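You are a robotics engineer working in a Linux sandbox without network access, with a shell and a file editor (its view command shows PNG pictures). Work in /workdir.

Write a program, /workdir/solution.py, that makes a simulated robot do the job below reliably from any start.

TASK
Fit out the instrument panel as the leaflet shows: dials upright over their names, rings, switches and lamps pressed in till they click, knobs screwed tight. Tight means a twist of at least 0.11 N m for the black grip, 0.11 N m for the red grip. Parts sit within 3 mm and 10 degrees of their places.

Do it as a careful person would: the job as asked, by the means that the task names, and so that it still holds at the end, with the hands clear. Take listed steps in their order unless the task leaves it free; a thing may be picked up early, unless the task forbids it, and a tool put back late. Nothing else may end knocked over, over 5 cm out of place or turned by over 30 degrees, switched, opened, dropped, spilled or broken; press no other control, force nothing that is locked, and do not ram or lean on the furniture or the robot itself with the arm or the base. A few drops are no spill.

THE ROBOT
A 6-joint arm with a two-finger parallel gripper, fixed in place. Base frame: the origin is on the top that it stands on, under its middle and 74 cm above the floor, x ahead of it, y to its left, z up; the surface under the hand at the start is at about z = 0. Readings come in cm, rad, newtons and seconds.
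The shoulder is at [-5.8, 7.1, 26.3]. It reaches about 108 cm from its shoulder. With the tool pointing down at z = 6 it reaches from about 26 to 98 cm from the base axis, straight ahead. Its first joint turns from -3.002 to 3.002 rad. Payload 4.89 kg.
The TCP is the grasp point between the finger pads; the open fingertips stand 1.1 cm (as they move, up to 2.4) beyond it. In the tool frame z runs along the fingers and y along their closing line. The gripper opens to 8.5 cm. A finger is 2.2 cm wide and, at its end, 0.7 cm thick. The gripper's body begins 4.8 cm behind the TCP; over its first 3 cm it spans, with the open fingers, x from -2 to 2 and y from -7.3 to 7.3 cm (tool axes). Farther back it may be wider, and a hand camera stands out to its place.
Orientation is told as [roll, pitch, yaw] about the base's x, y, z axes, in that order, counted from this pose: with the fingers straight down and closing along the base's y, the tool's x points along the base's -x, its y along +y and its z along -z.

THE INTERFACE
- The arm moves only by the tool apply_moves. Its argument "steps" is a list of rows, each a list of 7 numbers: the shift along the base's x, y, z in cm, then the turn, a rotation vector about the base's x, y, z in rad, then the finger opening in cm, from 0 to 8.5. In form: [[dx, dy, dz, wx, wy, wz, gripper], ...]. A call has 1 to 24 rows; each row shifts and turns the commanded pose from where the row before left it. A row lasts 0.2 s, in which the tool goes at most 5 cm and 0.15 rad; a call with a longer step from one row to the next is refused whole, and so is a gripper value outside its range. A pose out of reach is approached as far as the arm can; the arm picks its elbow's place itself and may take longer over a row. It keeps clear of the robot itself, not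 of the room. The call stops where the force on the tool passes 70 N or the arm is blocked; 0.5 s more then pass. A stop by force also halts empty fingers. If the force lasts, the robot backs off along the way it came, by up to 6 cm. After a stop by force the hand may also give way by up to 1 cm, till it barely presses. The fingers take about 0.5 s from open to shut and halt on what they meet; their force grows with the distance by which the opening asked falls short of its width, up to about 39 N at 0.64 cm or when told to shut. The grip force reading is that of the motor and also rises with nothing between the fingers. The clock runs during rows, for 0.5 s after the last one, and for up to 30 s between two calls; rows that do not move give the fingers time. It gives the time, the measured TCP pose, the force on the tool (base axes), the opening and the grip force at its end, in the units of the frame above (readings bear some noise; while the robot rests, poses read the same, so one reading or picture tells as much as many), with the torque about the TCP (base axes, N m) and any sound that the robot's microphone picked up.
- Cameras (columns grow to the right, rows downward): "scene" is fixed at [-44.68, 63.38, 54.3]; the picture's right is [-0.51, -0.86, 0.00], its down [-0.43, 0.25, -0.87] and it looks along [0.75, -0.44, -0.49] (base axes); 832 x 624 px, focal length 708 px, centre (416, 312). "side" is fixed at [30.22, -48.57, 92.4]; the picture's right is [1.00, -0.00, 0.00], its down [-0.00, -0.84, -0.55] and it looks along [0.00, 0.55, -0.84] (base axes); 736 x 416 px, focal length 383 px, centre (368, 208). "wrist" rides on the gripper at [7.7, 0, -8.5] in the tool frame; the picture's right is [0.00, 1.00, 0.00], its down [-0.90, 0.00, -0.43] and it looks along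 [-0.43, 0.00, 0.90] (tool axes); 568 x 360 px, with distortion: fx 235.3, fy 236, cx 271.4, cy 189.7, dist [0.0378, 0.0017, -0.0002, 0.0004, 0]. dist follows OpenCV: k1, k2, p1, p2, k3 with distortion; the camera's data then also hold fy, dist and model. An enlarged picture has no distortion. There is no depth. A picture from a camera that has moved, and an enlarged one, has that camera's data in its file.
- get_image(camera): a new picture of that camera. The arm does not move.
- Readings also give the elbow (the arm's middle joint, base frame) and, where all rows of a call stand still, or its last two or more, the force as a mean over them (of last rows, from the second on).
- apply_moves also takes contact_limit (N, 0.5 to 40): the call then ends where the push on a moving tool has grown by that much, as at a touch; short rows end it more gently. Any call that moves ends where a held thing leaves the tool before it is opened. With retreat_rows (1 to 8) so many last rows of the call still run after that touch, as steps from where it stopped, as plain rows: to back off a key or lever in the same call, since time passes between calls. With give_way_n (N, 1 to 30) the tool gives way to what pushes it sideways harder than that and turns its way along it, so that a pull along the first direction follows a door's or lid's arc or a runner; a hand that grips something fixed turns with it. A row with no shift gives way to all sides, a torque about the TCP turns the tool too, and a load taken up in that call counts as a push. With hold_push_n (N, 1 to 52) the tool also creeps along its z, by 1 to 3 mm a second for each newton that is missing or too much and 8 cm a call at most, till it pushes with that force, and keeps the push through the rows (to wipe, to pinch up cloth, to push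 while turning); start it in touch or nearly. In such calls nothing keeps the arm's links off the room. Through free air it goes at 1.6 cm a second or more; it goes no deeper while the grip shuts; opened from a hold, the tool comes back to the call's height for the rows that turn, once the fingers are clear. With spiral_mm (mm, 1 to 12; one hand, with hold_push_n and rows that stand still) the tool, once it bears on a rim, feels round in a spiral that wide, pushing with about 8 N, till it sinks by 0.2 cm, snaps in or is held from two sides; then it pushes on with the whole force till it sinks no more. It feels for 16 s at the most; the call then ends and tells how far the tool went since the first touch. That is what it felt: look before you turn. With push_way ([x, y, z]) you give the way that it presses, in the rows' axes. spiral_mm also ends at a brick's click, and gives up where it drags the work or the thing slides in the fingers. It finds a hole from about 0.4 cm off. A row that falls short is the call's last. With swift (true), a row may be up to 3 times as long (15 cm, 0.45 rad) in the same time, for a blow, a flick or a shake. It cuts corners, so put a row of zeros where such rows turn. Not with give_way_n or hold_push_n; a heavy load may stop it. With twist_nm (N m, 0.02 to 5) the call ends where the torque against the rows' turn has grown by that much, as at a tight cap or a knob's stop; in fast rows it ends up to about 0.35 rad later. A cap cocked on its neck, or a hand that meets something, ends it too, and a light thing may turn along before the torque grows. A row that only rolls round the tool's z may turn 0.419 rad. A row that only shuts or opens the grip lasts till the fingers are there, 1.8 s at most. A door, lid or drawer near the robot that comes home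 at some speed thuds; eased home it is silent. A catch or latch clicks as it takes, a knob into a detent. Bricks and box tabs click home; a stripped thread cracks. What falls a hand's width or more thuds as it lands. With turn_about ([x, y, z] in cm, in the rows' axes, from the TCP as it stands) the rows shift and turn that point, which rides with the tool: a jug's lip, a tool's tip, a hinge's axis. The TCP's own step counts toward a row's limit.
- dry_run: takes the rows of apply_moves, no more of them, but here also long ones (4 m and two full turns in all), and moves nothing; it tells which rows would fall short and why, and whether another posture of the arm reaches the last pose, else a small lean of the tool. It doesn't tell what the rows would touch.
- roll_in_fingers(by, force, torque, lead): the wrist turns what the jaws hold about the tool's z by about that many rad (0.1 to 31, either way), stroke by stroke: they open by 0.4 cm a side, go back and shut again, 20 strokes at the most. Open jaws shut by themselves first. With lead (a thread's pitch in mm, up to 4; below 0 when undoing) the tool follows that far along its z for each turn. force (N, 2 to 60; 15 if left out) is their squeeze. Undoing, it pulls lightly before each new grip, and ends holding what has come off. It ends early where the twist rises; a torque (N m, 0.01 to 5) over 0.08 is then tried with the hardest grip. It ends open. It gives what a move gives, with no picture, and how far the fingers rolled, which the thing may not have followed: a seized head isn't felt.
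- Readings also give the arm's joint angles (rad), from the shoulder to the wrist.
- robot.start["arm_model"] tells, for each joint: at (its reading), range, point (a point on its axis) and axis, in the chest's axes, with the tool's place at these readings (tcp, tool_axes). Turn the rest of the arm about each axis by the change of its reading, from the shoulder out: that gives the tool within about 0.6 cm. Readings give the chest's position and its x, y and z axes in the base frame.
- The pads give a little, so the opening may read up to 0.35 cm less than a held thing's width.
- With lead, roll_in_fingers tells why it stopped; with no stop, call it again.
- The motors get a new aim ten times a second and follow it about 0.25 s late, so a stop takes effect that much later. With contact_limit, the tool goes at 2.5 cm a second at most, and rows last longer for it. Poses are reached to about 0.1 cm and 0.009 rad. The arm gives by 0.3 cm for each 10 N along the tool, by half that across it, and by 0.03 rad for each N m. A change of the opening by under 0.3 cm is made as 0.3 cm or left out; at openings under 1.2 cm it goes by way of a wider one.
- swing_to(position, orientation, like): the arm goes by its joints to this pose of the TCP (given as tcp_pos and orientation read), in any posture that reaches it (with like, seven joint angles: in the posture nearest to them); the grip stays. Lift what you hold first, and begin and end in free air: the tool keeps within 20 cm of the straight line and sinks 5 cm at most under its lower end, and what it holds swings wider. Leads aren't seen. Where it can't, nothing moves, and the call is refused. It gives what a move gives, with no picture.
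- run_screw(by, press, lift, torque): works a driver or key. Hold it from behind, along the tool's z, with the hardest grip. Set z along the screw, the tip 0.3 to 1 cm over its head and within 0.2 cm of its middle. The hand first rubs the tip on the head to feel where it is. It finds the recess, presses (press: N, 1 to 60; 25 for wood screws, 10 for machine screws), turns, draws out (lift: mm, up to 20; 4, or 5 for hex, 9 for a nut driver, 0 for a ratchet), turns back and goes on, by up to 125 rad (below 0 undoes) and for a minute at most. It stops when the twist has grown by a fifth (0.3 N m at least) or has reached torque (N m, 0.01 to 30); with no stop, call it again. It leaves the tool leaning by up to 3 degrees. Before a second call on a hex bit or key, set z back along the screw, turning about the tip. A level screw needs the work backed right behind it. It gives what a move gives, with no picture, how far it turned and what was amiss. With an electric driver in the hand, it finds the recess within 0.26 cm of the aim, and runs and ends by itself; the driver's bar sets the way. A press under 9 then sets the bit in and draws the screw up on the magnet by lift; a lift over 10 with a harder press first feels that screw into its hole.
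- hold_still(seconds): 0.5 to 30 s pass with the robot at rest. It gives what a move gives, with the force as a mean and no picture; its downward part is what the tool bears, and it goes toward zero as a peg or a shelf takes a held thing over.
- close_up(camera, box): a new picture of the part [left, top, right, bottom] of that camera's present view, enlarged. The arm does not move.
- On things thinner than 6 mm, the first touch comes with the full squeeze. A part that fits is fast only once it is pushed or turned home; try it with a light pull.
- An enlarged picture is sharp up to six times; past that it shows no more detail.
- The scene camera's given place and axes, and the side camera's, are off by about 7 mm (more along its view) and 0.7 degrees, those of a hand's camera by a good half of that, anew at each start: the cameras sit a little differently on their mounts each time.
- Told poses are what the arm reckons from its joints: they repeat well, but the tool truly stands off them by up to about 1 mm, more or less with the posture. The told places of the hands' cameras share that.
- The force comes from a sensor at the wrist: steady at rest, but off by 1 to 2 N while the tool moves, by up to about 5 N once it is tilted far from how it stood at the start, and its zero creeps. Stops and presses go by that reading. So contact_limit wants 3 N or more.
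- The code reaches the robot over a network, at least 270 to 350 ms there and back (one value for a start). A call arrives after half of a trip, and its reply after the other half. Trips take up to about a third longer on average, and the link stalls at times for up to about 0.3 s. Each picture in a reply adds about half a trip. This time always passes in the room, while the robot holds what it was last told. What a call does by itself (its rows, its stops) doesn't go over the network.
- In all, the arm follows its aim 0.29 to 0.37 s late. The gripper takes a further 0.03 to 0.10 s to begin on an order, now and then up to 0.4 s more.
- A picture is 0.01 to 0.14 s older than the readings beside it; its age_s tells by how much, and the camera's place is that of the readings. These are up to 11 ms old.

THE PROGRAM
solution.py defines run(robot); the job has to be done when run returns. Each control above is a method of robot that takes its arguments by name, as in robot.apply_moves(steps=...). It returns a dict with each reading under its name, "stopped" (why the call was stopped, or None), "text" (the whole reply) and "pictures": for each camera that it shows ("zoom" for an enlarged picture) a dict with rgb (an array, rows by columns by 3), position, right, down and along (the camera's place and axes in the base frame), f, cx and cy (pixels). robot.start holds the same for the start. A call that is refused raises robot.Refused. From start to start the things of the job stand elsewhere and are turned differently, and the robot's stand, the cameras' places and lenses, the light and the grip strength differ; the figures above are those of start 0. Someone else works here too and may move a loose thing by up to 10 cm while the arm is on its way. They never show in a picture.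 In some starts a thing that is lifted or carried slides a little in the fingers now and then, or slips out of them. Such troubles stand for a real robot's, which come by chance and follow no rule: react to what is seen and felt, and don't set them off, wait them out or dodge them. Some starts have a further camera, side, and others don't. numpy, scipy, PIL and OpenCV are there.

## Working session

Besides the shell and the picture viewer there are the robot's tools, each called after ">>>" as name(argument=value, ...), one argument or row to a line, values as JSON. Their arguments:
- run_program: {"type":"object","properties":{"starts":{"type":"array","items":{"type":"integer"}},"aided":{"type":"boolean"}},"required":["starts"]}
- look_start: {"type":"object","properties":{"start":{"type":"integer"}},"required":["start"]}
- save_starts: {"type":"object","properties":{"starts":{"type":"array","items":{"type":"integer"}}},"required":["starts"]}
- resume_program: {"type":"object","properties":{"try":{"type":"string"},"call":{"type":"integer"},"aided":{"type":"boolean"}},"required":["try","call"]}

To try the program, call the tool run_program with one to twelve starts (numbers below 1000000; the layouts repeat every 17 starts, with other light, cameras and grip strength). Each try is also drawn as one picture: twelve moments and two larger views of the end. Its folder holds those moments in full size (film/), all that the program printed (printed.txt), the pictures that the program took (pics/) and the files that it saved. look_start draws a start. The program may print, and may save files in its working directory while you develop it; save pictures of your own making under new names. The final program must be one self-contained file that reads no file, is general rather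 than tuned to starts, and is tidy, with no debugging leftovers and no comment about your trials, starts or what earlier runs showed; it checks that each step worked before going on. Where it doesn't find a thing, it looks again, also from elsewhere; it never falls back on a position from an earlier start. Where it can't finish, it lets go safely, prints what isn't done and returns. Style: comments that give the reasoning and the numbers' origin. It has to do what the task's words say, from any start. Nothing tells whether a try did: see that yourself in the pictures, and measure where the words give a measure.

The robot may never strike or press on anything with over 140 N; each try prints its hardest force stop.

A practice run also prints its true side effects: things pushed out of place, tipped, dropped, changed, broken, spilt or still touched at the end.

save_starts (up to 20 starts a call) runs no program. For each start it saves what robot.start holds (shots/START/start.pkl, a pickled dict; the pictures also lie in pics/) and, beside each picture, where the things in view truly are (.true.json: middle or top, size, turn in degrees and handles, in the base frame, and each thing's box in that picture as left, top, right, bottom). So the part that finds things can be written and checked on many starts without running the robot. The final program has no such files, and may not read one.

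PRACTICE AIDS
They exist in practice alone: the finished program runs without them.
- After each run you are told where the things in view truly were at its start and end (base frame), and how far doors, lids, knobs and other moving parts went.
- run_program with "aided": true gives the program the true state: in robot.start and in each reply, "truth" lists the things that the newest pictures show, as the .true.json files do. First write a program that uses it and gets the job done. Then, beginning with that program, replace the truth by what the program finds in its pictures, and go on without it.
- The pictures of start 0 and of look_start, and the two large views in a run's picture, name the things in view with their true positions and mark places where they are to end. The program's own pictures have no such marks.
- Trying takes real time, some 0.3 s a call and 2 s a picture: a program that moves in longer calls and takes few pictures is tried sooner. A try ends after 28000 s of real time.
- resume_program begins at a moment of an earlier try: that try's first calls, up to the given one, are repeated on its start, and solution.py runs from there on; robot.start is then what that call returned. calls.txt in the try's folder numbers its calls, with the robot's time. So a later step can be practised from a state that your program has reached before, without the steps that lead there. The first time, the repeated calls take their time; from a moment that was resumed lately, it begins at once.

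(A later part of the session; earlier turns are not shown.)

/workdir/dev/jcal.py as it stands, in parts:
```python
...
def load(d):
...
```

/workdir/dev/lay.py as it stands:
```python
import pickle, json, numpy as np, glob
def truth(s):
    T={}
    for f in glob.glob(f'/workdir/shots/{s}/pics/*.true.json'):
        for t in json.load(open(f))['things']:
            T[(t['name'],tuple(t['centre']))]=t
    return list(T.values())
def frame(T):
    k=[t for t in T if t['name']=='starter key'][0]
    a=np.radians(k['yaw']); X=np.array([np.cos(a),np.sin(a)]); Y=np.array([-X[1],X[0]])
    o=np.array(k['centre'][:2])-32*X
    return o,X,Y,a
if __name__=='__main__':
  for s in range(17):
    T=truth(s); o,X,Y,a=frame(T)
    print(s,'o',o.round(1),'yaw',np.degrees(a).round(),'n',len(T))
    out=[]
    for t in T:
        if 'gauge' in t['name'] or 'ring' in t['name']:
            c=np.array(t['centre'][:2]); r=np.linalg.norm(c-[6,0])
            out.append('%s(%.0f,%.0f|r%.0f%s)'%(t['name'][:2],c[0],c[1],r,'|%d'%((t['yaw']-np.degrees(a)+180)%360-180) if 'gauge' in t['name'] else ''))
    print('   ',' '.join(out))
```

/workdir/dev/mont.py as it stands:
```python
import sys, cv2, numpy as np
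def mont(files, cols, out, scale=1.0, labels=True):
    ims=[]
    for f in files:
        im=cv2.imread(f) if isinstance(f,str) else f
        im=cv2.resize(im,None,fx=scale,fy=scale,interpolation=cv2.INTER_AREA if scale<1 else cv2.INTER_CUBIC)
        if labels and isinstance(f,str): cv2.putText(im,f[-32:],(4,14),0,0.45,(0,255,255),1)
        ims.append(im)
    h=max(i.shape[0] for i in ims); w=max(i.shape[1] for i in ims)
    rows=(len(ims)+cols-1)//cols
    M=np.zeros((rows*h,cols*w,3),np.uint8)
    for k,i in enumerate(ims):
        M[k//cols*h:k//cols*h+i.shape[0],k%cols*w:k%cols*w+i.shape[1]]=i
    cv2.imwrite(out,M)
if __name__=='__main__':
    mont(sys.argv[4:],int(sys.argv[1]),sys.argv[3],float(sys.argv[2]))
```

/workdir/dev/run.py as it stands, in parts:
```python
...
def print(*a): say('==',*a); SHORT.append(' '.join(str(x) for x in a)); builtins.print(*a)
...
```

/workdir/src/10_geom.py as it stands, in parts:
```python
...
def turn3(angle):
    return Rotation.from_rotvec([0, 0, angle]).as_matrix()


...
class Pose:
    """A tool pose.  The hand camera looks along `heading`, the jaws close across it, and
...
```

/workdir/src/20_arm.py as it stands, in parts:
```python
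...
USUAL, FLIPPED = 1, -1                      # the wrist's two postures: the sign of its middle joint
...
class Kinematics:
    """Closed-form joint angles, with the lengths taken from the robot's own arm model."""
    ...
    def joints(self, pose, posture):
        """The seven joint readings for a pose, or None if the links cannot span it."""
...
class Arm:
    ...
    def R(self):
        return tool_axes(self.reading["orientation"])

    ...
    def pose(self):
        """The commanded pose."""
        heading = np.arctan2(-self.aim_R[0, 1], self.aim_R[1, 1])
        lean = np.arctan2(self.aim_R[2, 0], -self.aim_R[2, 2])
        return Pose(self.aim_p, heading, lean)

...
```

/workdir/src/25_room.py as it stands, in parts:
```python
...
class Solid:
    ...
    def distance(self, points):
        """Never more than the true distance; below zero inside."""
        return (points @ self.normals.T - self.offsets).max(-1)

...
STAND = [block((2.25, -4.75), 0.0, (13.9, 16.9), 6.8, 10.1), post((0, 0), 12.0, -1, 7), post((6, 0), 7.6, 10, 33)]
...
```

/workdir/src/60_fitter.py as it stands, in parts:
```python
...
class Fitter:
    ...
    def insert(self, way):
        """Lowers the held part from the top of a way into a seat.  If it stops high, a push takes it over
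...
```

```bash
cd /workdir; ls runs | tail -3; ls runs/037* | head -20; d=$(ls -d runs/037*/* | head -1); echo $d; ls $d; cat dev/show.py; cat dev/devlog.py | head -80
```

```text
037_start14
037_start3
037_start4
runs/037_start0:
calls.txt
extra.pkl
film
film.png
log.pkl
pics
printed.txt
short.txt
solution.py
trace.txt

runs/037_start10:
calls.txt
extra.pkl
film
film.png
log.pkl
pics
printed.txt
runs/037_start0/calls.txt
runs/037_start0/calls.txt
import sys,pickle,cv2,glob,numpy as np
sys.path.insert(0,'/workdir/dev')
from mont import mont
def rundir(a):
    a=str(a)
    if a=='last': return sorted(glob.glob('/workdir/runs/*'))[-1]
    if ':' in a: n,s=a.split(':'); return '/workdir/runs/%03d_start%s'%(int(n),s)
    return glob.glob('/workdir/runs/%03d_*'%int(a))[0]
if __name__=='__main__':
    cols=int(sys.argv[2]); W=int(sys.argv[3]); ims=[]
    for run in sys.argv[1].split(','):
        L=pickle.load(open(rundir(run)+'/log.pkl','rb')); idx=[]
        for a in sys.argv[4:]:
            if a[0].isdigit():
                a=a.split('-'); idx+=list(range(int(a[0]),int(a[-1])+1))
            else: idx+=[i for i,l in enumerate(L) if a in l['tag']]
        for i in idx:
            if i>=len(L): continue
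            im=L[i]['pic']['rgb'][...,::-1]; s=min(W/im.shape[1],W*.7/im.shape[0]); im=cv2.resize(im,None,fx=s,fy=s,interpolation=cv2.INTER_AREA if s<1 else cv2.INTER_CUBIC)
            cv2.putText(im,'%d %s'%(i,L[i]['tag']),(4,14),0,0.5,(0,255,255),1); ims.append(im)
    mont(ims,cols,'/workdir/dev/m1.png')


import pickle, sys, time
LOG=[]; OUT=[]
_print=print
def say(*a):
    OUT.append(' '.join(str(x) for x in a))
def print(*a):
    say(*a); _print(*a)
_call=Arm.call
def call(self,name,**k):
    r=_call(self,name,**k)
    o={a:b for a,b in k.items() if a not in ('steps','position','orientation','like')}
    f=sys._getframe(1); st=[]
    while f and len(st)<2:
        if f.f_code.co_name not in ('rows','go','call','<genexpr>','<lambda>'): st.append(f.f_code.co_name)
        f=f.f_back
    say('#%d'%CALLS[0],name[:5],'/'.join(st),'t',r['time_s'],'p',self.p.round(2).tolist(),'o',r['orientation'],'F',r.get('mean force',r['contact_force']),'T',r['ft_torque'],'gap',r['finger_gap'],r['gripper_force'],o or '')
    std=('time_s','tcp_pos','orientation','contact_force','ft_torque','finger_gap','gripper_force','joint','elbow','chest','mean force','stops so far')
    for l in r['text'].split('\n'):
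        if not l.startswith(std): say('    >>',l.replace("; the commanded pose now lies on the row's line, as far along as the tool got",''))
    return r
Arm.call=call
CALLS=[0]
_look=Arm.look
def look(self,around=None,tag=None):
    truth={}
    for n in ('get_image','close_up'):
        pass
    v=_look(self,around)
    tag=tag or sys._getframe(1).f_code.co_name
    LOG.append(dict(pic=list(LAST[0]['pictures'].values())[0],err=None,c=v.c,R=v.R,q=v.joints,errors=self.errors.copy(),tool_p=v.tool_p,tool_R=v.tool_R,gap=v.gap,truth=LAST[0].get('truth'),tag=tag,t=LAST[0].get('time_s')))
    say('   [pic %d %s]'%(len(LOG)-1,tag))
    return v
Arm.look=look
LAST=[{}]; EXTRA={}
class Spy:
    def __init__(s,r): s._r=r; s.start=r.start; s.Refused=r.Refused
    def __getattr__(s,n):
        f=getattr(s._r,n)
        def g(**k):
            CALLS[0]+=1; r=f(**k); LAST[0]=r; return r
        return g
def save():
    pickle.dump(LOG,open('log.pkl','wb')); pickle.dump(EXTRA,open('extra.pkl','wb')); open('trace.txt','w').write('\n'.join(OUT)+'\n')
def scene_zoom(arm,P,half,tag='',cam='scene'):
    v=View(arm.robot.start['pictures'][cam]); uv=v.project(P); h=half*v.f[0]/np.linalg.norm(P-v.c)
    b=np.clip([uv[0]-h*1.33,uv[1]-h,uv[0]+h*1.33,uv[1]+h],0,[*v.size,*v.size])
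    try: r=arm.robot.close_up(camera=cam,box=[int(x) for x in b])
    except arm.robot.Refused as e: say('no zoom',e); return
    LOG.append(dict(pic=r['pictures']['zoom'],tag='scene '+tag,tool_p=arm.p,tool_R=arm.R,err=None,truth=r.get('truth')))
    say('   [pic %d scene %s]'%(len(LOG)-1,tag))
```

```bash
cd /workdir; grep -n '#49[5-9] \|#50[0-9] \|#51[0-9] \|#52[0-9] \|#53[0-9] ' -A1 runs/037_start0/trace.txt | cut -c1-260 | grep -v '^--' | head -90; tail -12 runs/037_start0/printed.txt | cut -c1-300
```

```text
503:#497 apply g/follow t 954.4 p [23.02, 17.48, 8.81] o [0.007, 1.196, 2.36] F [0.0, -0.5, -0.4] T [-0.01, 0.0, -0.02] gap 2.4 34.2 
504:#498 apply g/settle t 955.7 p [23.02, 17.48, 8.81] o [0.007, 1.196, 2.358] F [0.6, -0.9, -0.6] T [-0.02, 0.01, -0.04] gap 2.4 34.1 
505:#499 apply g/settle t 957.1 p [22.96, 17.36, 8.81] o [0.007, 1.196, 2.358] F [0.4, 0.0, -0.8] T [-0.09, -0.03, -0.12] gap 2.4 34.4 
506:#500 apply g/settle t 958.5 p [22.92, 17.53, 8.78] o [0.007, 1.196, 2.358] F [0.7, -0.7, -0.9] T [-0.05, -0.01, -0.07] gap 2.4 34.3 
507:#501 apply g/touch_down t 963.1 p [22.9, 18.46, 8.25] o [-0.019, 1.192, 2.335] F [0.9, -0.6, -1.7] T [-0.13, -0.09, -0.1] gap 2.4 34.4 {'contact_limit': 5}
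508-    >> the forearm leant on something, up to 78 N
512:#502 apply g/insert t 965.0 p [22.92, 18.47, 7.14] o [-0.011, 1.189, 2.344] F [0.81, -0.93, 0.14] T [-0.01, 0.13, -0.02] gap 2.4 35.1 {'hold_push_n': 10, 'push_way': [0, 0, -1]}
513-    >> hardest press of base, trunk or arm so far: 77 N
515:#503 apply g/insert t 970.8 p [22.81, 18.45, 6.87] o [-0.03, 1.203, 2.383] F [-1.97, -2.52, 5.65] T [-0.12, -0.09, -0.05] gap 2.4 34.4 {'hold_push_n': 10, 'push_way': [0, 0, -1], 'spiral_mm': 5}
516-    >> the tool went since the first touch: [-0.11, -0.02, -0.26]
520:#504 apply g/ease t 972.2 p [22.81, 18.46, 6.9] o [-0.011, 1.204, 2.401] F [0.0, -0.2, -1.4] T [-0.16, -0.11, -0.08] gap 2.4 34.9 
521-    >> the forearm leant on something, up to 15 N
523:#505 apply g/rise t 973.6 p [22.84, 18.4, 8.83] o [-0.007, 1.204, 2.405] F [0.6, 0.0, -2.0] T [-0.2, -0.12, -0.12] gap 2.4 34.4 
524-    >> the forearm leant on something, up to 13 N
529:#508 apply g/follow t 977.9 p [1.3, 31.59, 12.06] o [0.002, -0.199, 1.96] F [0.4, -0.1, 0.4] T [0.0, 0.06, 0.06] gap 2.4 34.3 
530-    >> hardest press of base, trunk or arm so far: 77 N
531:#509 apply g/lay t 983.7 p [1.37, 31.63, 9.08] o [0.002, -0.199, 1.96] F [0.4, -0.1, 0.6] T [-0.01, 0.04, 0.08] gap 2.4 34.6 {'contact_limit': 5}
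532-    >> hardest press of base, trunk or arm so far: 77 N
533:#510 apply g/lay t 989.4 p [1.36, 31.64, 5.91] o [0.002, -0.199, 1.96] F [0.2, -0.2, 0.7] T [0.01, 0.02, 0.06] gap 2.4 33.9 {'contact_limit': 5}
534-    >> hardest press of base, trunk or arm so far: 77 N
535:#511 apply g/lay t 995.2 p [1.33, 31.62, 2.76] o [0.002, -0.199, 1.96] F [0.0, 0.2, 0.3] T [-0.05, 0.0, 0.08] gap 2.4 34.2 {'contact_limit': 5}
536-    >> hardest press of base, trunk or arm so far: 77 N
537:#512 apply g/lay t 996.7 p [1.36, 31.63, 2.64] o [0.002, -0.199, 1.96] F [0.6, 0.1, 1.0] T [-0.01, 0.05, 0.07] gap 2.4 34.4 {'contact_limit': 5}
538-    >> hardest press of base, trunk or arm so far: 77 N
540:#513 apply g/jaws t 998.5 p [1.36, 31.63, 2.63] o [0.002, -0.199, 1.96] F [0.21, 0.05, 0.64] T [-0.06, 0.05, 0.08] gap 3.41 0.0 
541-    >> hardest press of base, trunk or arm so far: 77 N
542:#514 apply g/back_out t 1000.4 p [1.38, 31.6, 12.07] o [0.002, -0.199, 1.96] F [0.07, -0.48, 0.54] T [0.05, 0.01, 0.05] gap 3.41 0.0 
543-    >> hardest press of base, trunk or arm so far: 77 N
545:#516 apply g/follow t 1003.3 p [25.4, 26.56, 19.02] o [-0.002, -0.004, 2.114] F [-0.2, 0.3, 0.0] T [-0.07, -0.02, 0.04] gap 3.41 0.1 
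546-    >> hardest press of base, trunk or arm so far: 77 N
547:#517 swing hop/swing t 1005.6 p [22.89, 49.22, 29.42] o [-1.251, 0.561, -2.916] F [2.7, -1.2, 0.9] T [-0.06, 0.08, 0.41] gap 3.41 0.1 
548-    >> hardest press of base, trunk or arm so far: 77 N
549:#518 swing hop/swing t 1008.0 p [7.34, 40.27, 29.36] o [1.27, 0.522, 0.836] F [3.1, -2.1, 3.9] T [-0.16, -0.33, 0.11] gap 3.41 0.0 
550-    >> hardest press of base, trunk or arm so far: 77 N
551:#519 swing hop/swing t 1010.4 p [25.51, 26.62, 19.04] o [0.0, -0.005, 2.108] F [-0.5, 0.4, -0.1] T [-0.08, -0.07, 0.04] gap 3.41 0.0 
552-    >> hardest press of base, trunk or arm so far: 77 N
554:#521 apply g/follow t 1013.4 p [1.15, 32.24, 14.47] o [0.0, 0.004, 1.958] F [0.0, -0.1, 0.1] T [0.02, 0.02, 0.05] gap 8.47 0.1 
555-    >> hardest press of base, trunk or arm so far: 77 N
557:#524 apply g/follow t 1018.7 p [3.52, 35.49, 14.54] o [0.003, -0.003, -2.225] F [0.0, -0.3, 0.1] T [0.02, 0.0, 0.04] gap 8.47 0.0 
558-    >> hardest press of base, trunk or arm so far: 77 N
560:#527 apply g/follow t 1025.3 p [-1.28, 33.59, 14.47] o [-0.002, -0.002, 0.915] F [0.4, 0.3, 0.1] T [-0.04, 0.07, 0.06] gap 8.47 0.0 
561-    >> hardest press of base, trunk or arm so far: 77 N
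562:#528 apply g/follow t 1028.1 p [-2.86, 32.91, 14.48] o [0.0, 0.004, -0.138] F [0.7, -0.1, 0.1] T [0.01, 0.12, 0.05] gap 8.47 0.1 
563-    >> hardest press of base, trunk or arm so far: 77 N
566:#531 apply g/follow t 1054.0 p [-2.8, 32.69, 12.96] o [0.0, 0.004, -0.136] F [0.1, -0.6, 0.1] T [0.08, 0.01, 0.05] gap 8.47 0.1 
567-    >> hardest press of base, trunk or arm so far: 77 N
569:#534 apply g/follow t 1059.2 p [2.64, 28.59, 12.93] o [0.005, 0.0, 1.956] F [-0.4, 0.0, 0.3] T [-0.01, -0.04, 0.04] gap 8.47 0.1 
570-    >> hardest press of base, trunk or arm so far: 77 N
572:#537 apply g/follow t 1064.5 p [3.59, 35.47, 12.93] o [-0.004, -0.004, -2.231] F [-0.2, -0.8, 0.3] T [0.12, -0.01, 0.06] gap 8.47 0.1 
573-    >> hardest press of base, trunk or arm so far: 77 N
The panel is fitted out.
```

```bash
cd /workdir; sed -n 507,524p runs/037_start0/trace.txt | cut -c1-260; grep -n "83\b" runs/037_start0/trace.txt | grep -i "force\|stop" | head -5 | cut -c1-200; grep -n "insert\|touch_down" runs/037_start0/trace.txt | awk -F: '$1>573' | head -14 | cut -c1-250
cat > dev/links.py <<'E'
import sys,pickle; sys.path.insert(0,'/workdir')
import numpy as np
exec(''.join(open(f).read() for f in sorted(__import__('glob').glob('/workdir/src/*.py'))))
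np.set_printoptions(precision=1,suppress=True)
start=pickle.load(open('/workdir/shots/0/start.pkl','rb'))
kin=Kinematics(start)
print('offset',kin.offset,'wrist',kin.wrist,'hand',kin.hand,'upper',kin.upper,'fore',kin.fore)
def links(pose,posture):
    q=kin.joints(pose,posture)
    out, side, up = turn3(q[0]).T
    elbow = kin.shoulder + kin.upper * (out * np.sin(q[1]) + up * np.cos(q[1]))
    fore = out * np.sin(q[1] + q[3]) + up * np.cos(q[1] + q[3])
    end=elbow+kin.fore*fore
    centre=pose.p-kin.hand*pose.R[:,2]
    print('q',q.round(2).tolist(),'elbow',elbow,'fore end',end,'+off',end+kin.offset*side,'centre',centre, 'side',side.round(2).tolist())
    for nm,P in (('end-3',end-3*side),('end',end),('end+8',end+8*side),('end+off',end+kin.offset*side),('centre',centre)):
        print('   ',nm,[round(float(s.distance(P)),1) for s in STAND])
links(Pose([22.9,17.5,8.8],2.358,1.2),FLIPPED)
E
cd dev; python3 links.py
```

```text
#501 apply g/touch_down t 963.1 p [22.9, 18.46, 8.25] o [-0.019, 1.192, 2.335] F [0.9, -0.6, -1.7] T [-0.13, -0.09, -0.1] gap 2.4 34.4 {'contact_limit': 5}
    >> the forearm leant on something, up to 78 N
    >> hardest press of base, trunk or arm so far: 77 N
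    >> stopped in row 15: the arm was blocked (forearm on something outside); the commanded pose is now the measured one
==   shove from z 8.25
#502 apply g/insert t 965.0 p [22.92, 18.47, 7.14] o [-0.011, 1.189, 2.344] F [0.81, -0.93, 0.14] T [-0.01, 0.13, -0.02] gap 2.4 35.1 {'hold_push_n': 10, 'push_way': [0, 0, -1]}
    >> hardest press of base, trunk or arm so far: 77 N
==   spiral from z 7.14
#503 apply g/insert t 970.8 p [22.81, 18.45, 6.87] o [-0.03, 1.203, 2.383] F [-1.97, -2.52, 5.65] T [-0.12, -0.09, -0.05] gap 2.4 34.4 {'hold_push_n': 10, 'push_way': [0, 0, -1], 'spiral_mm': 5}
    >> the tool went since the first touch: [-0.11, -0.02, -0.26]
    >> the forearm leant on something, up to 68 N
    >> hardest press of base, trunk or arm so far: 77 N
    >> stopped in row 5: the arm was blocked (forearm on something outside); the commanded pose is now the measured one
#504 apply g/ease t 972.2 p [22.81, 18.46, 6.9] o [-0.011, 1.204, 2.401] F [0.0, -0.2, -1.4] T [-0.16, -0.11, -0.08] gap 2.4 34.9 
    >> the forearm leant on something, up to 15 N
    >> hardest press of base, trunk or arm so far: 77 N
#505 apply g/rise t 973.6 p [22.84, 18.4, 8.83] o [-0.007, 1.204, 2.405] F [0.6, 0.0, -2.0] T [-0.2, -0.12, -0.12] gap 2.4 34.4 
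    >> the forearm leant on something, up to 13 N
625:    >> stopped in row 5: the force on the tool passed its limit at 83 N (the readings are from after the stop); the commanded pose is now the measured one
1324:#1038 roll_ roll/g t 2383.7 p [34.41, 5.28, 8.54] o [-0.005, 0.002, -2.885] F [-0.55, -0.58, -1.08] T [0.1, -0.07, 0.06] gap 3.84 0.1 {'by': 24, 'force': 15, 'torque': 0.22, 'lead': 1.0}
616:#563 apply g/touch_down t 1133.9 p [25.45, 14.89, 8.5] o [-0.002, -0.918, 2.356] F [2.1, -2.0, 1.7] T [0.04, 0.02, 0.12] gap 2.4 35.2 {'contact_limit': 5}
620:#564 apply g/insert t 1135.9 p [25.49, 14.94, 8.37] o [0.0, -0.913, 2.358] F [3.44, -0.19, 8.42] T [-2.08, -2.12, 2.04] gap 2.4 34.9 {'hold_push_n': 10, 'push_way': [0, 0, -1]}
623:#565 apply g/insert t 1147.3 p [25.57, 14.85, 8.33] o [0.002, -0.9, 2.356] F [4.05, 0.14, 10.59] T [0.09, 0.0, 0.07] gap 2.4 34.9 {'hold_push_n': 10, 'push_way': [0, 0, -1], 'spiral_mm': 5}
630:==   !! insert it did not go into its seat
684:#598 apply g/touch_down t 1221.7 p [27.21, 12.98, 6.74] o [0.0, 0.192, -2.356] F [0.3, -0.1, -0.2] T [0.04, 0.03, 0.06] gap 1.68 33.8 {'contact_limit': 5}
700:#607 apply g/touch_down t 1236.7 p [27.3, 13.05, 7.54] o [0.0, 0.0, -0.783] F [0.6, -0.5, 1.0] T [0.08, 0.05, 0.07] gap 1.27 0.1 {'contact_limit': 5}
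755:#637 apply g/touch_down t 1298.3 p [30.64, 10.12, 6.78] o [-0.002, 0.199, 0.787] F [0.3, -0.6, 0.1] T [0.09, 0.02, 0.03] gap 1.68 31.4 {'contact_limit': 5}
778:#650 apply g/touch_down t 1325.2 p [30.45, 9.93, 7.56] o [0.003, 0.0, -0.787] F [0.3, -0.4, 2.0] T [0.04, 0.04, 0.06] gap 1.27 0.1 {'contact_limit': 5}
830:#679 apply g/touch_down t 1381.0 p [27.64, 19.83, 6.99] o [0.002, -0.002, -0.262] F [-0.8, -1.2, -3.4] T [0.04, 0.02, 0.06] gap 1.68 32.5 {'contact_limit': 5}
1310:#1034 apply g/touch_down t 2255.2 p [34.42, 5.35, 9.41] o [0.002, 0.0, -0.787] F [-0.4, -0.7, -0.7] T [0.06, -0.04, 0.08] gap 2.59 35.7 {'contact_limit': 5}
1314:#1035 apply g/insert t 2257.2 p [34.39, 5.28, 8.97] o [0.0, -0.002, -0.785] F [-3.2, -2.47, 5.82] T [-0.02, -0.01, 0.1] gap 2.57 35.4 {'hold_push_n': 10, 'push_way': [0, 0, -1]}
1414:#1097 apply g/touch_down t 2536.3 p [32.23, 17.99, 8.46] o [0.002, -0.658, -2.36] F [0.6, -2.0, 2.0] T [0.36, -0.01, -0.09] gap 2.4 34.6 {'contact_limit': 5}
1418:#1098 apply g/insert t 2538.2 p [32.27, 18.02, 8.44] o [0.002, -0.669, -2.359] F [-0.48, -2.42, 9.3] T [0.17, 0.23, -0.14] gap 2.4 34.8 {'hold_push_n': 10, 'push_way': [0, 0, -1]}
1421:#1099 apply g/insert t 2543.9 p [32.29, 18.03, 7.09] o [0.002, -0.599, -2.361] F [-0.54, -1.87, 7.7] T [0.34, 0.0, -0.06] gap 2.4 34.2 {'hold_push_n': 10, 'push_way': [0, 0, -1], 'spiral_mm': 5}
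offset 13.400439 wrist 9.999927999999997 hand 24.204451 upper 42.50175199062255 fore 39.20388356794894
q [1.13, 0.98, 0.0, 2.09, -0.79, -2.64, 2.35] elbow [21.  31.8 50.1] fore end [22.3 34.6 11. ] +off [10.1 40.3 11. ] centre [ 6.9 33.4 17.6] side [-0.9, 0.43, 0.0]
    end-3 [21.1, 29.2, 29.5]
    end [22.4, 28.2, 30.0]
    end+8 [25.8, 28.6, 31.4]
    end+off [28.1, 29.5, 32.4]
    centre [21.3, 22.1, 24.9]
```

```bash
cd /workdir; python3 - <<'E'
import json,glob
f=sorted(glob.glob('shots/0/**/*.true.json',recursive=True)); print(f)
for t in json.load(open(f[0])) if isinstance(json.load(open(f[0])),list) else json.load(open(f[0])).get('things',json.load(open(f[0]))):
    print({k:v for k,v in t.items() if k!='box'} if isinstance(t,dict) else t)
E
grep -n "panel" runs/037_start0/short.txt | head -3; head -40 src/30_panel.py
```

```text
['shots/0/pics/000_scene.true.json', 'shots/0/pics/000_side.true.json', 'shots/0/pics/000_wrist.true.json']
{'name': 'fuel gauge', 'centre': [17.8, 33.2, 1.7], 'size': [4.8, 4.8, 3.4], 'yaw': -15.0, 'tilt': 0, 'foot_top_z': [0.0, 3.4]}
{'name': 'speed gauge', 'centre': [6.8, 28.2, 1.7], 'size': [4.8, 4.8, 3.4], 'yaw': -63.0, 'tilt': 0, 'foot_top_z': [0.0, 3.4]}
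{'name': 'horizon gauge', 'centre': [7.6, 44.9, 1.7], 'size': [4.8, 4.8, 3.4], 'yaw': -54.0, 'tilt': 0, 'foot_top_z': [0.0, 3.4]}
{'name': 'altitude gauge', 'centre': [-6.5, 31.5, 1.7], 'size': [4.8, 4.8, 3.4], 'yaw': 14.0, 'tilt': 0, 'foot_top_z': [0.0, 3.4]}
{'name': 'engine gauge', 'centre': [0.2, 38.3, 1.7], 'size': [4.8, 4.8, 3.4], 'yaw': -49.0, 'tilt': 0, 'foot_top_z': [0.0, 3.4]}
{'name': 'starter key', 'centre': [60.5, 1.0, 2.6], 'size': [2.4, 0.6, 4.0], 'yaw': -45.0, 'tilt': 0, 'foot_top_z': [0.6, 4.6]}
{'name': 'bezel ring', 'centre': [29.4, -10.7, 0.8], 'size': [5.5, 5.4, 1.6], 'yaw': -30.0, 'tilt': 0, 'foot_top_z': [0.0, 1.6]}
{'name': 'bezel ring', 'centre': [46.8, -11.3, 0.8], 'size': [5.5, 5.4, 1.6], 'yaw': -19.0, 'tilt': 0, 'foot_top_z': [0.0, 1.6]}
{'name': 'bezel ring', 'centre': [52.5, -21.3, 0.8], 'size': [5.5, 5.4, 1.6], 'yaw': -76.0, 'tilt': 0, 'foot_top_z': [0.0, 1.6]}
{'name': 'bezel ring', 'centre': [47.0, 1.6, 0.8], 'size': [5.5, 5.4, 1.6], 'yaw': -44.0, 'tilt': 0, 'foot_top_z': [0.0, 1.6]}
{'name': 'bezel ring', 'centre': [54.9, -5.8, 0.8], 'size': [5.5, 5.4, 1.6], 'yaw': -30.0, 'tilt': 0, 'foot_top_z': [0.0, 1.6]}
{'name': 'toggle', 'centre': [12.0, 49.5, 2.6], 'size': [1.7, 2.4, 4.0], 'yaw': -45.0, 'tilt': 0, 'foot_top_z': [0.6, 4.6]}
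{'name': 'toggle', 'centre': [15.2, 46.3, 2.6], 'size': [1.7, 2.4, 4.0], 'yaw': -45.0, 'tilt': 0, 'foot_top_z': [0.6, 4.6]}
{'name': 'toggle', 'centre': [18.4, 43.1, 2.6], 'size': [1.7, 2.4, 4.0], 'yaw': -45.0, 'tilt': 0, 'foot_top_z': [0.6, 4.6]}
{'name': 'red lens', 'centre': [63.6, -2.1, 2.4], 'size': [1.9, 1.9, 3.0], 'yaw': -45.0, 'tilt': 0, 'foot_top_z': [0.9, 3.9]}
{'name': 'green lens', 'centre': [57.3, 4.2, 2.4], 'size': [1.9, 1.9, 3.0], 'yaw': -45.0, 'tilt': 0, 'foot_top_z': [0.9, 3.9]}
2:panel [30.85 16.65] 314.99 [-0.18 -0.16  0.5 ] [-1.6 -0.9 -3.1  3.6 -3.6 -3.8  0.6]
197:The panel is fitted out.


# ---------------------------------------------------------------------------------------------
# The panel
# ---------------------------------------------------------------------------------------------

# The panel's drawing, measured from pictures: x to the reader's right, y up, from the keyhole.
PANEL_TOP, STUD_TOP = 3.9, 6.85
DIAL_SEATS = {"fuel": (-13.7, 0.2), "speed": (-7.8, 6.0), "horizon": (0.0, 7.2),
              "altitude": (7.8, 6.0), "engine": (13.7, 0.2)}
DIAL_HOLE = 2.11
LAMP_SEATS = {"red": (-4.5, 0.0), "green": (4.5, 0.0)}
STUDS = {"black": (-10.5, -5.5), "red": (10.5, -5.5)}
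SLOTS = [(-4.5, -5.02), (0.0, -5.02), (4.5, -5.02)]
SLOT_HALF = (0.64, 0.94)
# The leaflet's steps in their order: which part goes where on the panel.
STEPS = ([(name + " gauge", seat) for name, seat in DIAL_SEATS.items()]
         + [("bezel ring", seat) for seat in DIAL_SEATS.values()]
         + [("toggle", seat) for seat in SLOTS]
         + [(name + " lens", seat) for name, seat in LAMP_SEATS.items()]
         + [(name + " knob", seat) for name, seat in STUDS.items()]
         + [("starter key", (0.0, 0.0))])
PANEL_OUTLINE = np.r_[[[18.0, -7.9]], unit(np.linspace(0, np.pi, 19)) * [18.0, 11.6], [[-18.0, -7.9]]]


def panel_edges():
    """Points on the empty panel's sharp edges with their normals, in the panel's frame."""
    circles = [(seat, DIAL_HOLE) for seat in DIAL_SEATS.values()]
    circles += [(seat, r) for seat in LAMP_SEATS.values() for r in (1.36, 1.04)]
    circles += [(seat, 1.21) for seat in STUDS.values()]
    around = unit(np.arange(32) * np.pi / 16)
    points = [np.array(centre) + r * around for centre, r in circles]
    normals = [around] * len(circles)
    for centre in SLOTS:
        for normal in unit(np.arange(4) * np.pi / 2):
            along = np.linspace(-0.7, 0.7, 5)[:, None] * [-normal[1], normal[0]]
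            points.append(centre + (normal + along) * SLOT_HALF)
            normals.append(np.tile(normal, (5, 1)))
    return np.concatenate(points), np.concatenate(normals)
```

View /workdir/start0/pics/000_side.png

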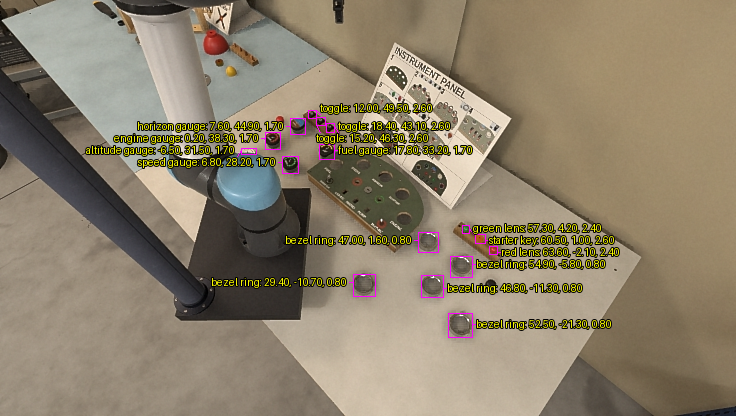

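```bash
cd /workdir; grep -h "stopped in row" runs/03[0-7]*/trace.txt | sed 's/[0-9.]\+/N/g' | cut -c1-140 | sort | uniq -c | sort -rn | head; cat dev/fake.py | head -70
```

```text
   1376     >> stopped in row N: the force on the tool changed by as much as was asked
    218     >> stopped in row N: the held thing left the tool; the commanded pose is now the measured one
     52     >> stopped in row N: it sank and bears again, or is held from two sides; the commanded pose is now the measured one
      3     >> stopped in row N: the force on the tool passed its limit at N N (the readings are from after the stop); the commanded pose is now the
      2     >> stopped in row N: the arm was blocked (forearm on something outside); the commanded pose is now the measured one
# kinematic stand-in to exercise the planners offline
from prod import *
from lay import truth, frame
class Fake:
    class Refused(Exception): pass
    def __init__(s,n):
        s.start=pickle.load(open(f'/workdir/shots/{n}/start.pkl','rb')); s.K=Kinematics(s.start)
        s.p=np.array(s.start['tcp_pos'],float); s.R=tool_axes(s.start['orientation']); s.post=1; s.gap=8.5; s.t=0; s.width=0; s.swings=0
    def reply(s):
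        pose=Pose(s.p,np.arctan2(-s.R[0,1],s.R[1,1]),np.arctan2(s.R[2,0],-s.R[2,2])); q=s.K.joints(pose,s.post)
        return {'tcp_pos':s.p.tolist(),'orientation':Rotation.from_matrix(s.R@FINGERS_DOWN).as_euler('xyz').tolist(),'contact_force':[0,0,0],'finger_gap':max(s.gap,s.width),'joint angles':list(q if q is not None else [0,0,0,1,0,s.post,0]),'stopped':None,'text':'heard: snap','time_s':round(s.t,1)}
    def apply_moves(s,steps,**k):
        assert len(steps)<=24
        if k.get('contact_limit')==5 and abs(steps[-1][2])<.14 and len(steps)<24:
            s.p=s.p+np.array(steps)[:,:3].sum(0)+[0,0,.6]; s.t+=1+.2*len(steps); return s.reply()|{'stopped':'touch'}
        for r in steps:
            assert np.linalg.norm(r[:3])<=5 and np.linalg.norm(r[3:6])<=.15,r
            s.p=s.p+r[:3]; s.R=Rotation.from_rotvec(r[3:6]).as_matrix()@s.R; s.gap=r[6]; s.t+=.2
        s.t+=1; return s.reply()
    def dry_run(s,steps): return {'text':'every row is in reach'}
    def swing_to(s,position,orientation,like):
        s.p=np.array(position); s.R=tool_axes(orientation); s.post=1 if like[5]>0 else -1; s.t+=3; s.swings+=1/3; return s.reply()
    def roll_in_fingers(s,**k):
        r=s.reply(); r['text']='fingers rolled: 30\nstopped: rose to the torque'; s.width=0; s.gap=3.8; return s.reply()|{'text':r['text']}
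def trial(n,shuffle=None):
    R=Fake(n); F=Fitter(R); B=F.bench; T=truth(n); o,X,Y,a=frame(T); P=Panel(o-10*Y,a)
    F.arm.go(F.arm.pose.at(38)); B.set_panel(P); B.board=prism(P.to_base(PANEL_OUTLINE),0,PANEL_TOP); B.plan_survey()
    B.parts=[Part(t['name'],t['centre'][:2],np.radians(t['yaw']),1) for t in T]+[Part('red knob',P.to_base((-41.5,8)),0,1),Part('black knob',P.to_base((40.6,9)),0,1)]
    B.racks=[block(P.to_base((x,10)),a,(6.8,1.55),0,2) for x in (-32,32)]
    if n==9: B.parts=[p for p in B.parts if p.name!='speed gauge']+[Part('speed gauge',(0.89,15.73),-1.5,1)]
    if shuffle: shuffle(B)
    B.look=lambda:None
    def cl(part): R.width=part.width; return Part(part.name,part.xy,part.angle,1,part.z)
    F.close_look=cl; lg=F.let_go
    def let_go(g): R.width=0; lg(g)
    F.let_go=let_go; F.touch_down=lambda z: F.arm.go(F.arm.pose.at(z+.55)) or True; F.inspect=F.check_dial=lambda p:None; out=[]
    g=F.grip
    def grip(part,pose,way): out.append('%s%s%s(%.1f)'%(part.kind[0],'F' if way.posture<0 else '','~%.2f'%pose.lean if pose.lean else '',way.cost)); return g(part,pose,way)
    F.grip=grip; sw=F.mover.swing; sd=F.put_away
    def swing():
        out.append('SW' if F.held else 'sw'); return sw()
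    F.mover.swing=swing
    def set_down(): out.append('DOWN'); sd()
    F.put_away=set_down
    for name,s in STEPS:
        try: F.fit(name,P.to_base(s))
        except Trouble as e: out.append('!!%s: %s'%(name,e)); F.let_go(8); F.arm.go(F.arm.pose.at(13))
    return 'swings %d t %d '%(round(R.swings),R.t)+' '.join(out)
if __name__=='__main__':
    import time,builtins
    pr=print
    for n in (map(int,sys.argv[1].split(',')) if len(sys.argv)>1 else range(17)):
        t=time.time(); r=trial(n); pr(n,'%.0fs'%(time.time()-t),r)
```

```bash
cd /workdir; cat dev/prod.py; cp -r src bak/src_037; cd dev; (time python3 fake.py 0,1,2,3,4,5,6,7,8 > /tmp/fa0.txt) 2>/tmp/t0.txt & (cd /workdir/dev; python3 fake.py 9,10,11,12,13,14,15,16 > /tmp/fb0.txt); wait; cat /tmp/t0.txt; cut -c1-330 /tmp/fa0.txt /tmp/fb0.txt
```

```text
import sys,glob,pickle
sys.path.insert(0,'/workdir/dev')
for _f in sorted(glob.glob('/workdir/src/*.py')): exec(compile(open(_f).read(),_f,'exec'))
from mont import mont
from show import rundir
def log(n): return pickle.load(open(rundir(str(n))+'/log.pkl','rb'))
def lview(l):
    v=HandView.__new__(HandView); View.__init__(v,l['pic']); v.tool_p=l.get('tool_p'); v.tool_R=l.get('tool_R'); v.gap=l.get('gap'); v.shift=np.zeros(3)
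    v.told_c,v.told_R=v.c,v.R
    if 'c' in l: v.c,v.R=l['c'],l['R']
    elif l.get('err') is not None: v.c=v.c+v.R@l['err'][:3]; v.R=v.R@Rotation.from_rotvec(l['err'][3:]).as_matrix()
    return v
def dortho(v,c,ang,z,hw,hh,res):
    xs=np.arange(-hw,hw+1e-6,res); ys=np.arange(hh,-hh-1e-6,-res)
    P=np.stack(np.meshgrid(xs,ys),-1)@turn2(ang).T+np.asarray(c)[:2]
    return np.clip(sample(v.rgb,v.project(at_height(P,z))),0,255).astype(np.uint8)[...,::-1].copy()

def extra(n): return pickle.load(open(rundir(str(n))+'/extra.pkl','rb'))
def white_of(L): return np.median([bench_colour(l['pic']['rgb'][::4,::4].astype(float)) for l in L if l['tag']=='look_around'],axis=0)
def draw_part(im,v,p,col=(0,255,255),rise=0):
    uv,_=outline(v,p.points+[0,0,rise],40)
    for q in uv: cv2.circle(im,tuple(np.round(q*16).astype(int).tolist()),12,col,-1,cv2.LINE_AA,4)

real	1m25.746s
user	1m17.263s
sys	0m0.124s
0 8s swings 5 t 608 g(0.2) sw gF(0.5) sw g(0.6) g(0.1) g(0.1) r(0.1) r(0.1) r(0.1) r(0.1) sw rF(0.5) sw t~0.20(4.1) t~0.20(4.4) t~0.20(3.5) l(0.1) l(0.1) k(4.6) DOWN sw kF(0.5) kF(0.1) kF(0.3)
1 9s swings 5 t 602 g(0.2) sw gF(0.5) gF(0.1) gF(0.1) gF(0.2) rF(0.1) rF(0.1) rF(0.2) rF(0.2) rF~-0.35(3.5) tF~0.20(3.9) sw t~0.20(5.1) t~0.20(3.7) l(0.1) sw lF(0.5) kF(0.1) sw k(4.8) DOWN sw kF(0.5) kF(0.1)
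2 9s swings 3 t 576 g(0.2) g(0.2) sw gF(0.5) gF(0.1) gF(0.2) rF(0.1) rF(0.1) rF(0.1) rF(0.1) rF(0.1) sw t~0.20(4.1) t~0.20(4.4) t~0.20(3.5) l(0.1) l(0.1) k(4.6) DOWN sw kF(0.5) kF(0.1) kF(0.3)
3 10s swings 2 t 551 g(0.2) g(0.1) g(0.1) g~-0.20(2.9) g(0.1) r(0.1) r(0.1) r(0.1) r~0.20(2.8) sw rF(0.5) sw t(1.6) t(2.2) t~-0.35(4.2) l(0.1) l(0.1) k(0.1) k~0.35(7.8) DOWN k(0.1) k(0.1)
4 9s swings 5 t 617 g(0.2) g(0.1) g(0.1) g(0.1) sw gF(0.5) rF(0.1) rF(0.1) rF(0.2) rF(0.1) rF~0.35(3.3) tF~0.20(4.1) sw t~0.20(5.1) t~0.20(3.7) l(0.1) sw lF(0.5) kF(0.1) sw k(4.8) DOWN sw kF(0.5) kF(0.1)
5 11s swings 5 t 615 g(0.2) g(0.2) g(0.1) g(0.1) sw gF(0.5) rF(0.1) rF(0.1) rF(0.2) rF(0.1) rF~0.20(2.8) tF~0.20(4.1) sw t~0.20(5.1) t~0.20(3.7) l(0.1) sw lF(0.5) kF(0.1) sw k(4.8) DOWN sw kF(0.5) kF(0.1)
6 9s swings 3 t 535 g(0.2) sw gF(0.5) gF(0.1) gF(0.1) gF(0.1) rF(0.1) rF(0.1) rF(0.2) sw r(0.6) r~0.65(5.4) t~0.20(3.9) t~0.35(5.1) t~0.35(4.1) sw lF(0.5) lF(0.1) kF(0.1) kF(0.1) kF(0.2)
7 9s swings 3 t 573 g(0.2) g(0.1) g(0.1) g(0.1) g(0.1) r(0.1) r(0.1) r(0.1) r(0.1) sw rF(0.5) sw t~0.20(4.1) t~0.20(4.4) t~0.20(3.5) l(0.1) l(0.1) k(4.6) DOWN sw kF(0.5) kF(0.1) kF(0.3)
8 10s swings 3 t 581 g(0.2) g~-0.50(4.2) sw gF(0.6) gF(0.1) gF(0.2) rF(0.1) rF(0.1) rF(0.2) rF(0.1) rF(0.1) sw t~0.20(4.1) t~0.20(4.4) t~0.20(3.5) l(0.1) l(0.1) k(4.6) DOWN sw kF(0.5) kF(0.1) kF(0.3)
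9 9s swings 3 t 574 g(0.2) g~0.50(4.1) sw gF(0.6) gF(0.1) gF(0.1) rF(0.1) rF(0.1) rF(0.2) rF(0.1) rF(0.1) sw t~0.20(4.1) t~0.20(4.4) t~0.20(3.5) l(0.1) l(0.1) k(4.6) DOWN sw kF(0.5) kF(0.1) kF(0.3)
10 15s swings 2 t 561 g(0.1) g(0.0) g(0.1) g~-0.20(2.9) g(0.1) r(0.1) r(0.1) r~0.20(2.8) r~0.20(2.8) sw rF(0.5) sw t(1.6) t(2.2) t~-0.35(4.2) l(0.1) l(0.1) k(0.1) k~-0.35(7.9) DOWN k(0.1) k(0.2)
11 7s swings 2 t 557 g(0.2) g(0.1) g(0.1) g~-0.20(2.9) g(0.1) r(0.1) r(0.1) r(0.1) r(0.1) sw rF(0.5) sw t(1.6) t(2.2) t~-0.35(4.2) l(0.1) l(0.1) k(0.1) k~-0.35(7.9) DOWN k(0.1) k(0.2)
12 12s swings 1 t 551 g(0.2) g~0.50(4.1) g(0.1) g(0.1) g(0.1) r(0.1) r(0.1) r(0.1) r(0.1) r(0.1) t~0.20(3.7) t~0.20(4.4) t~0.20(3.5) l(0.1) l(0.1) k(4.6) DOWN sw kF(0.5) kF(0.1) kF(0.3)
13 9s swings 5 t 617 g(0.2) g(0.1) g(0.1) g(0.1) sw gF(0.5) rF(0.1) rF(0.2) rF(0.2) rF(0.1) rF~-0.50(4.2) tF~0.20(4.0) sw t~0.20(5.1) t~0.20(3.7) l(0.1) sw lF(0.5) kF(0.1) sw k(4.8) DOWN sw kF(0.5) kF(0.1)
14 12s swings 2 t 512 g(0.1) g(0.1) g(0.1) g(0.1) g(0.1) r(0.1) r(0.2) r~0.35(3.3) r~0.50(4.1) sw rF~-0.50(4.6) sw t(1.7) t(2.1) t(1.0) l(0.1) l(0.1) k(0.1) k(0.1) k(0.2)
15 10s swings 3 t 587 g(0.2) sw gF(0.5) gF(0.1) gF(0.1) gF(0.2) rF(0.1) rF(0.1) rF(0.2) rF(0.1) rF(0.1) sw t~0.20(4.1) t~0.20(4.4) t~0.20(3.5) l(0.1) l(0.1) k(4.6) DOWN sw kF(0.5) kF(0.1) kF(0.3)
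16 10s swings 3 t 577 g(0.2) g~-0.50(4.1) g(0.1) g(0.1) g(0.2) r(0.1) r(0.1) r(0.1) r(0.1) sw rF(0.5) sw t~0.20(4.1) t~0.20(4.4) t~0.20(3.5) l(0.1) l(0.1) k(4.6) DOWN sw kF(0.5) kF(0.1) kF(0.3)
```

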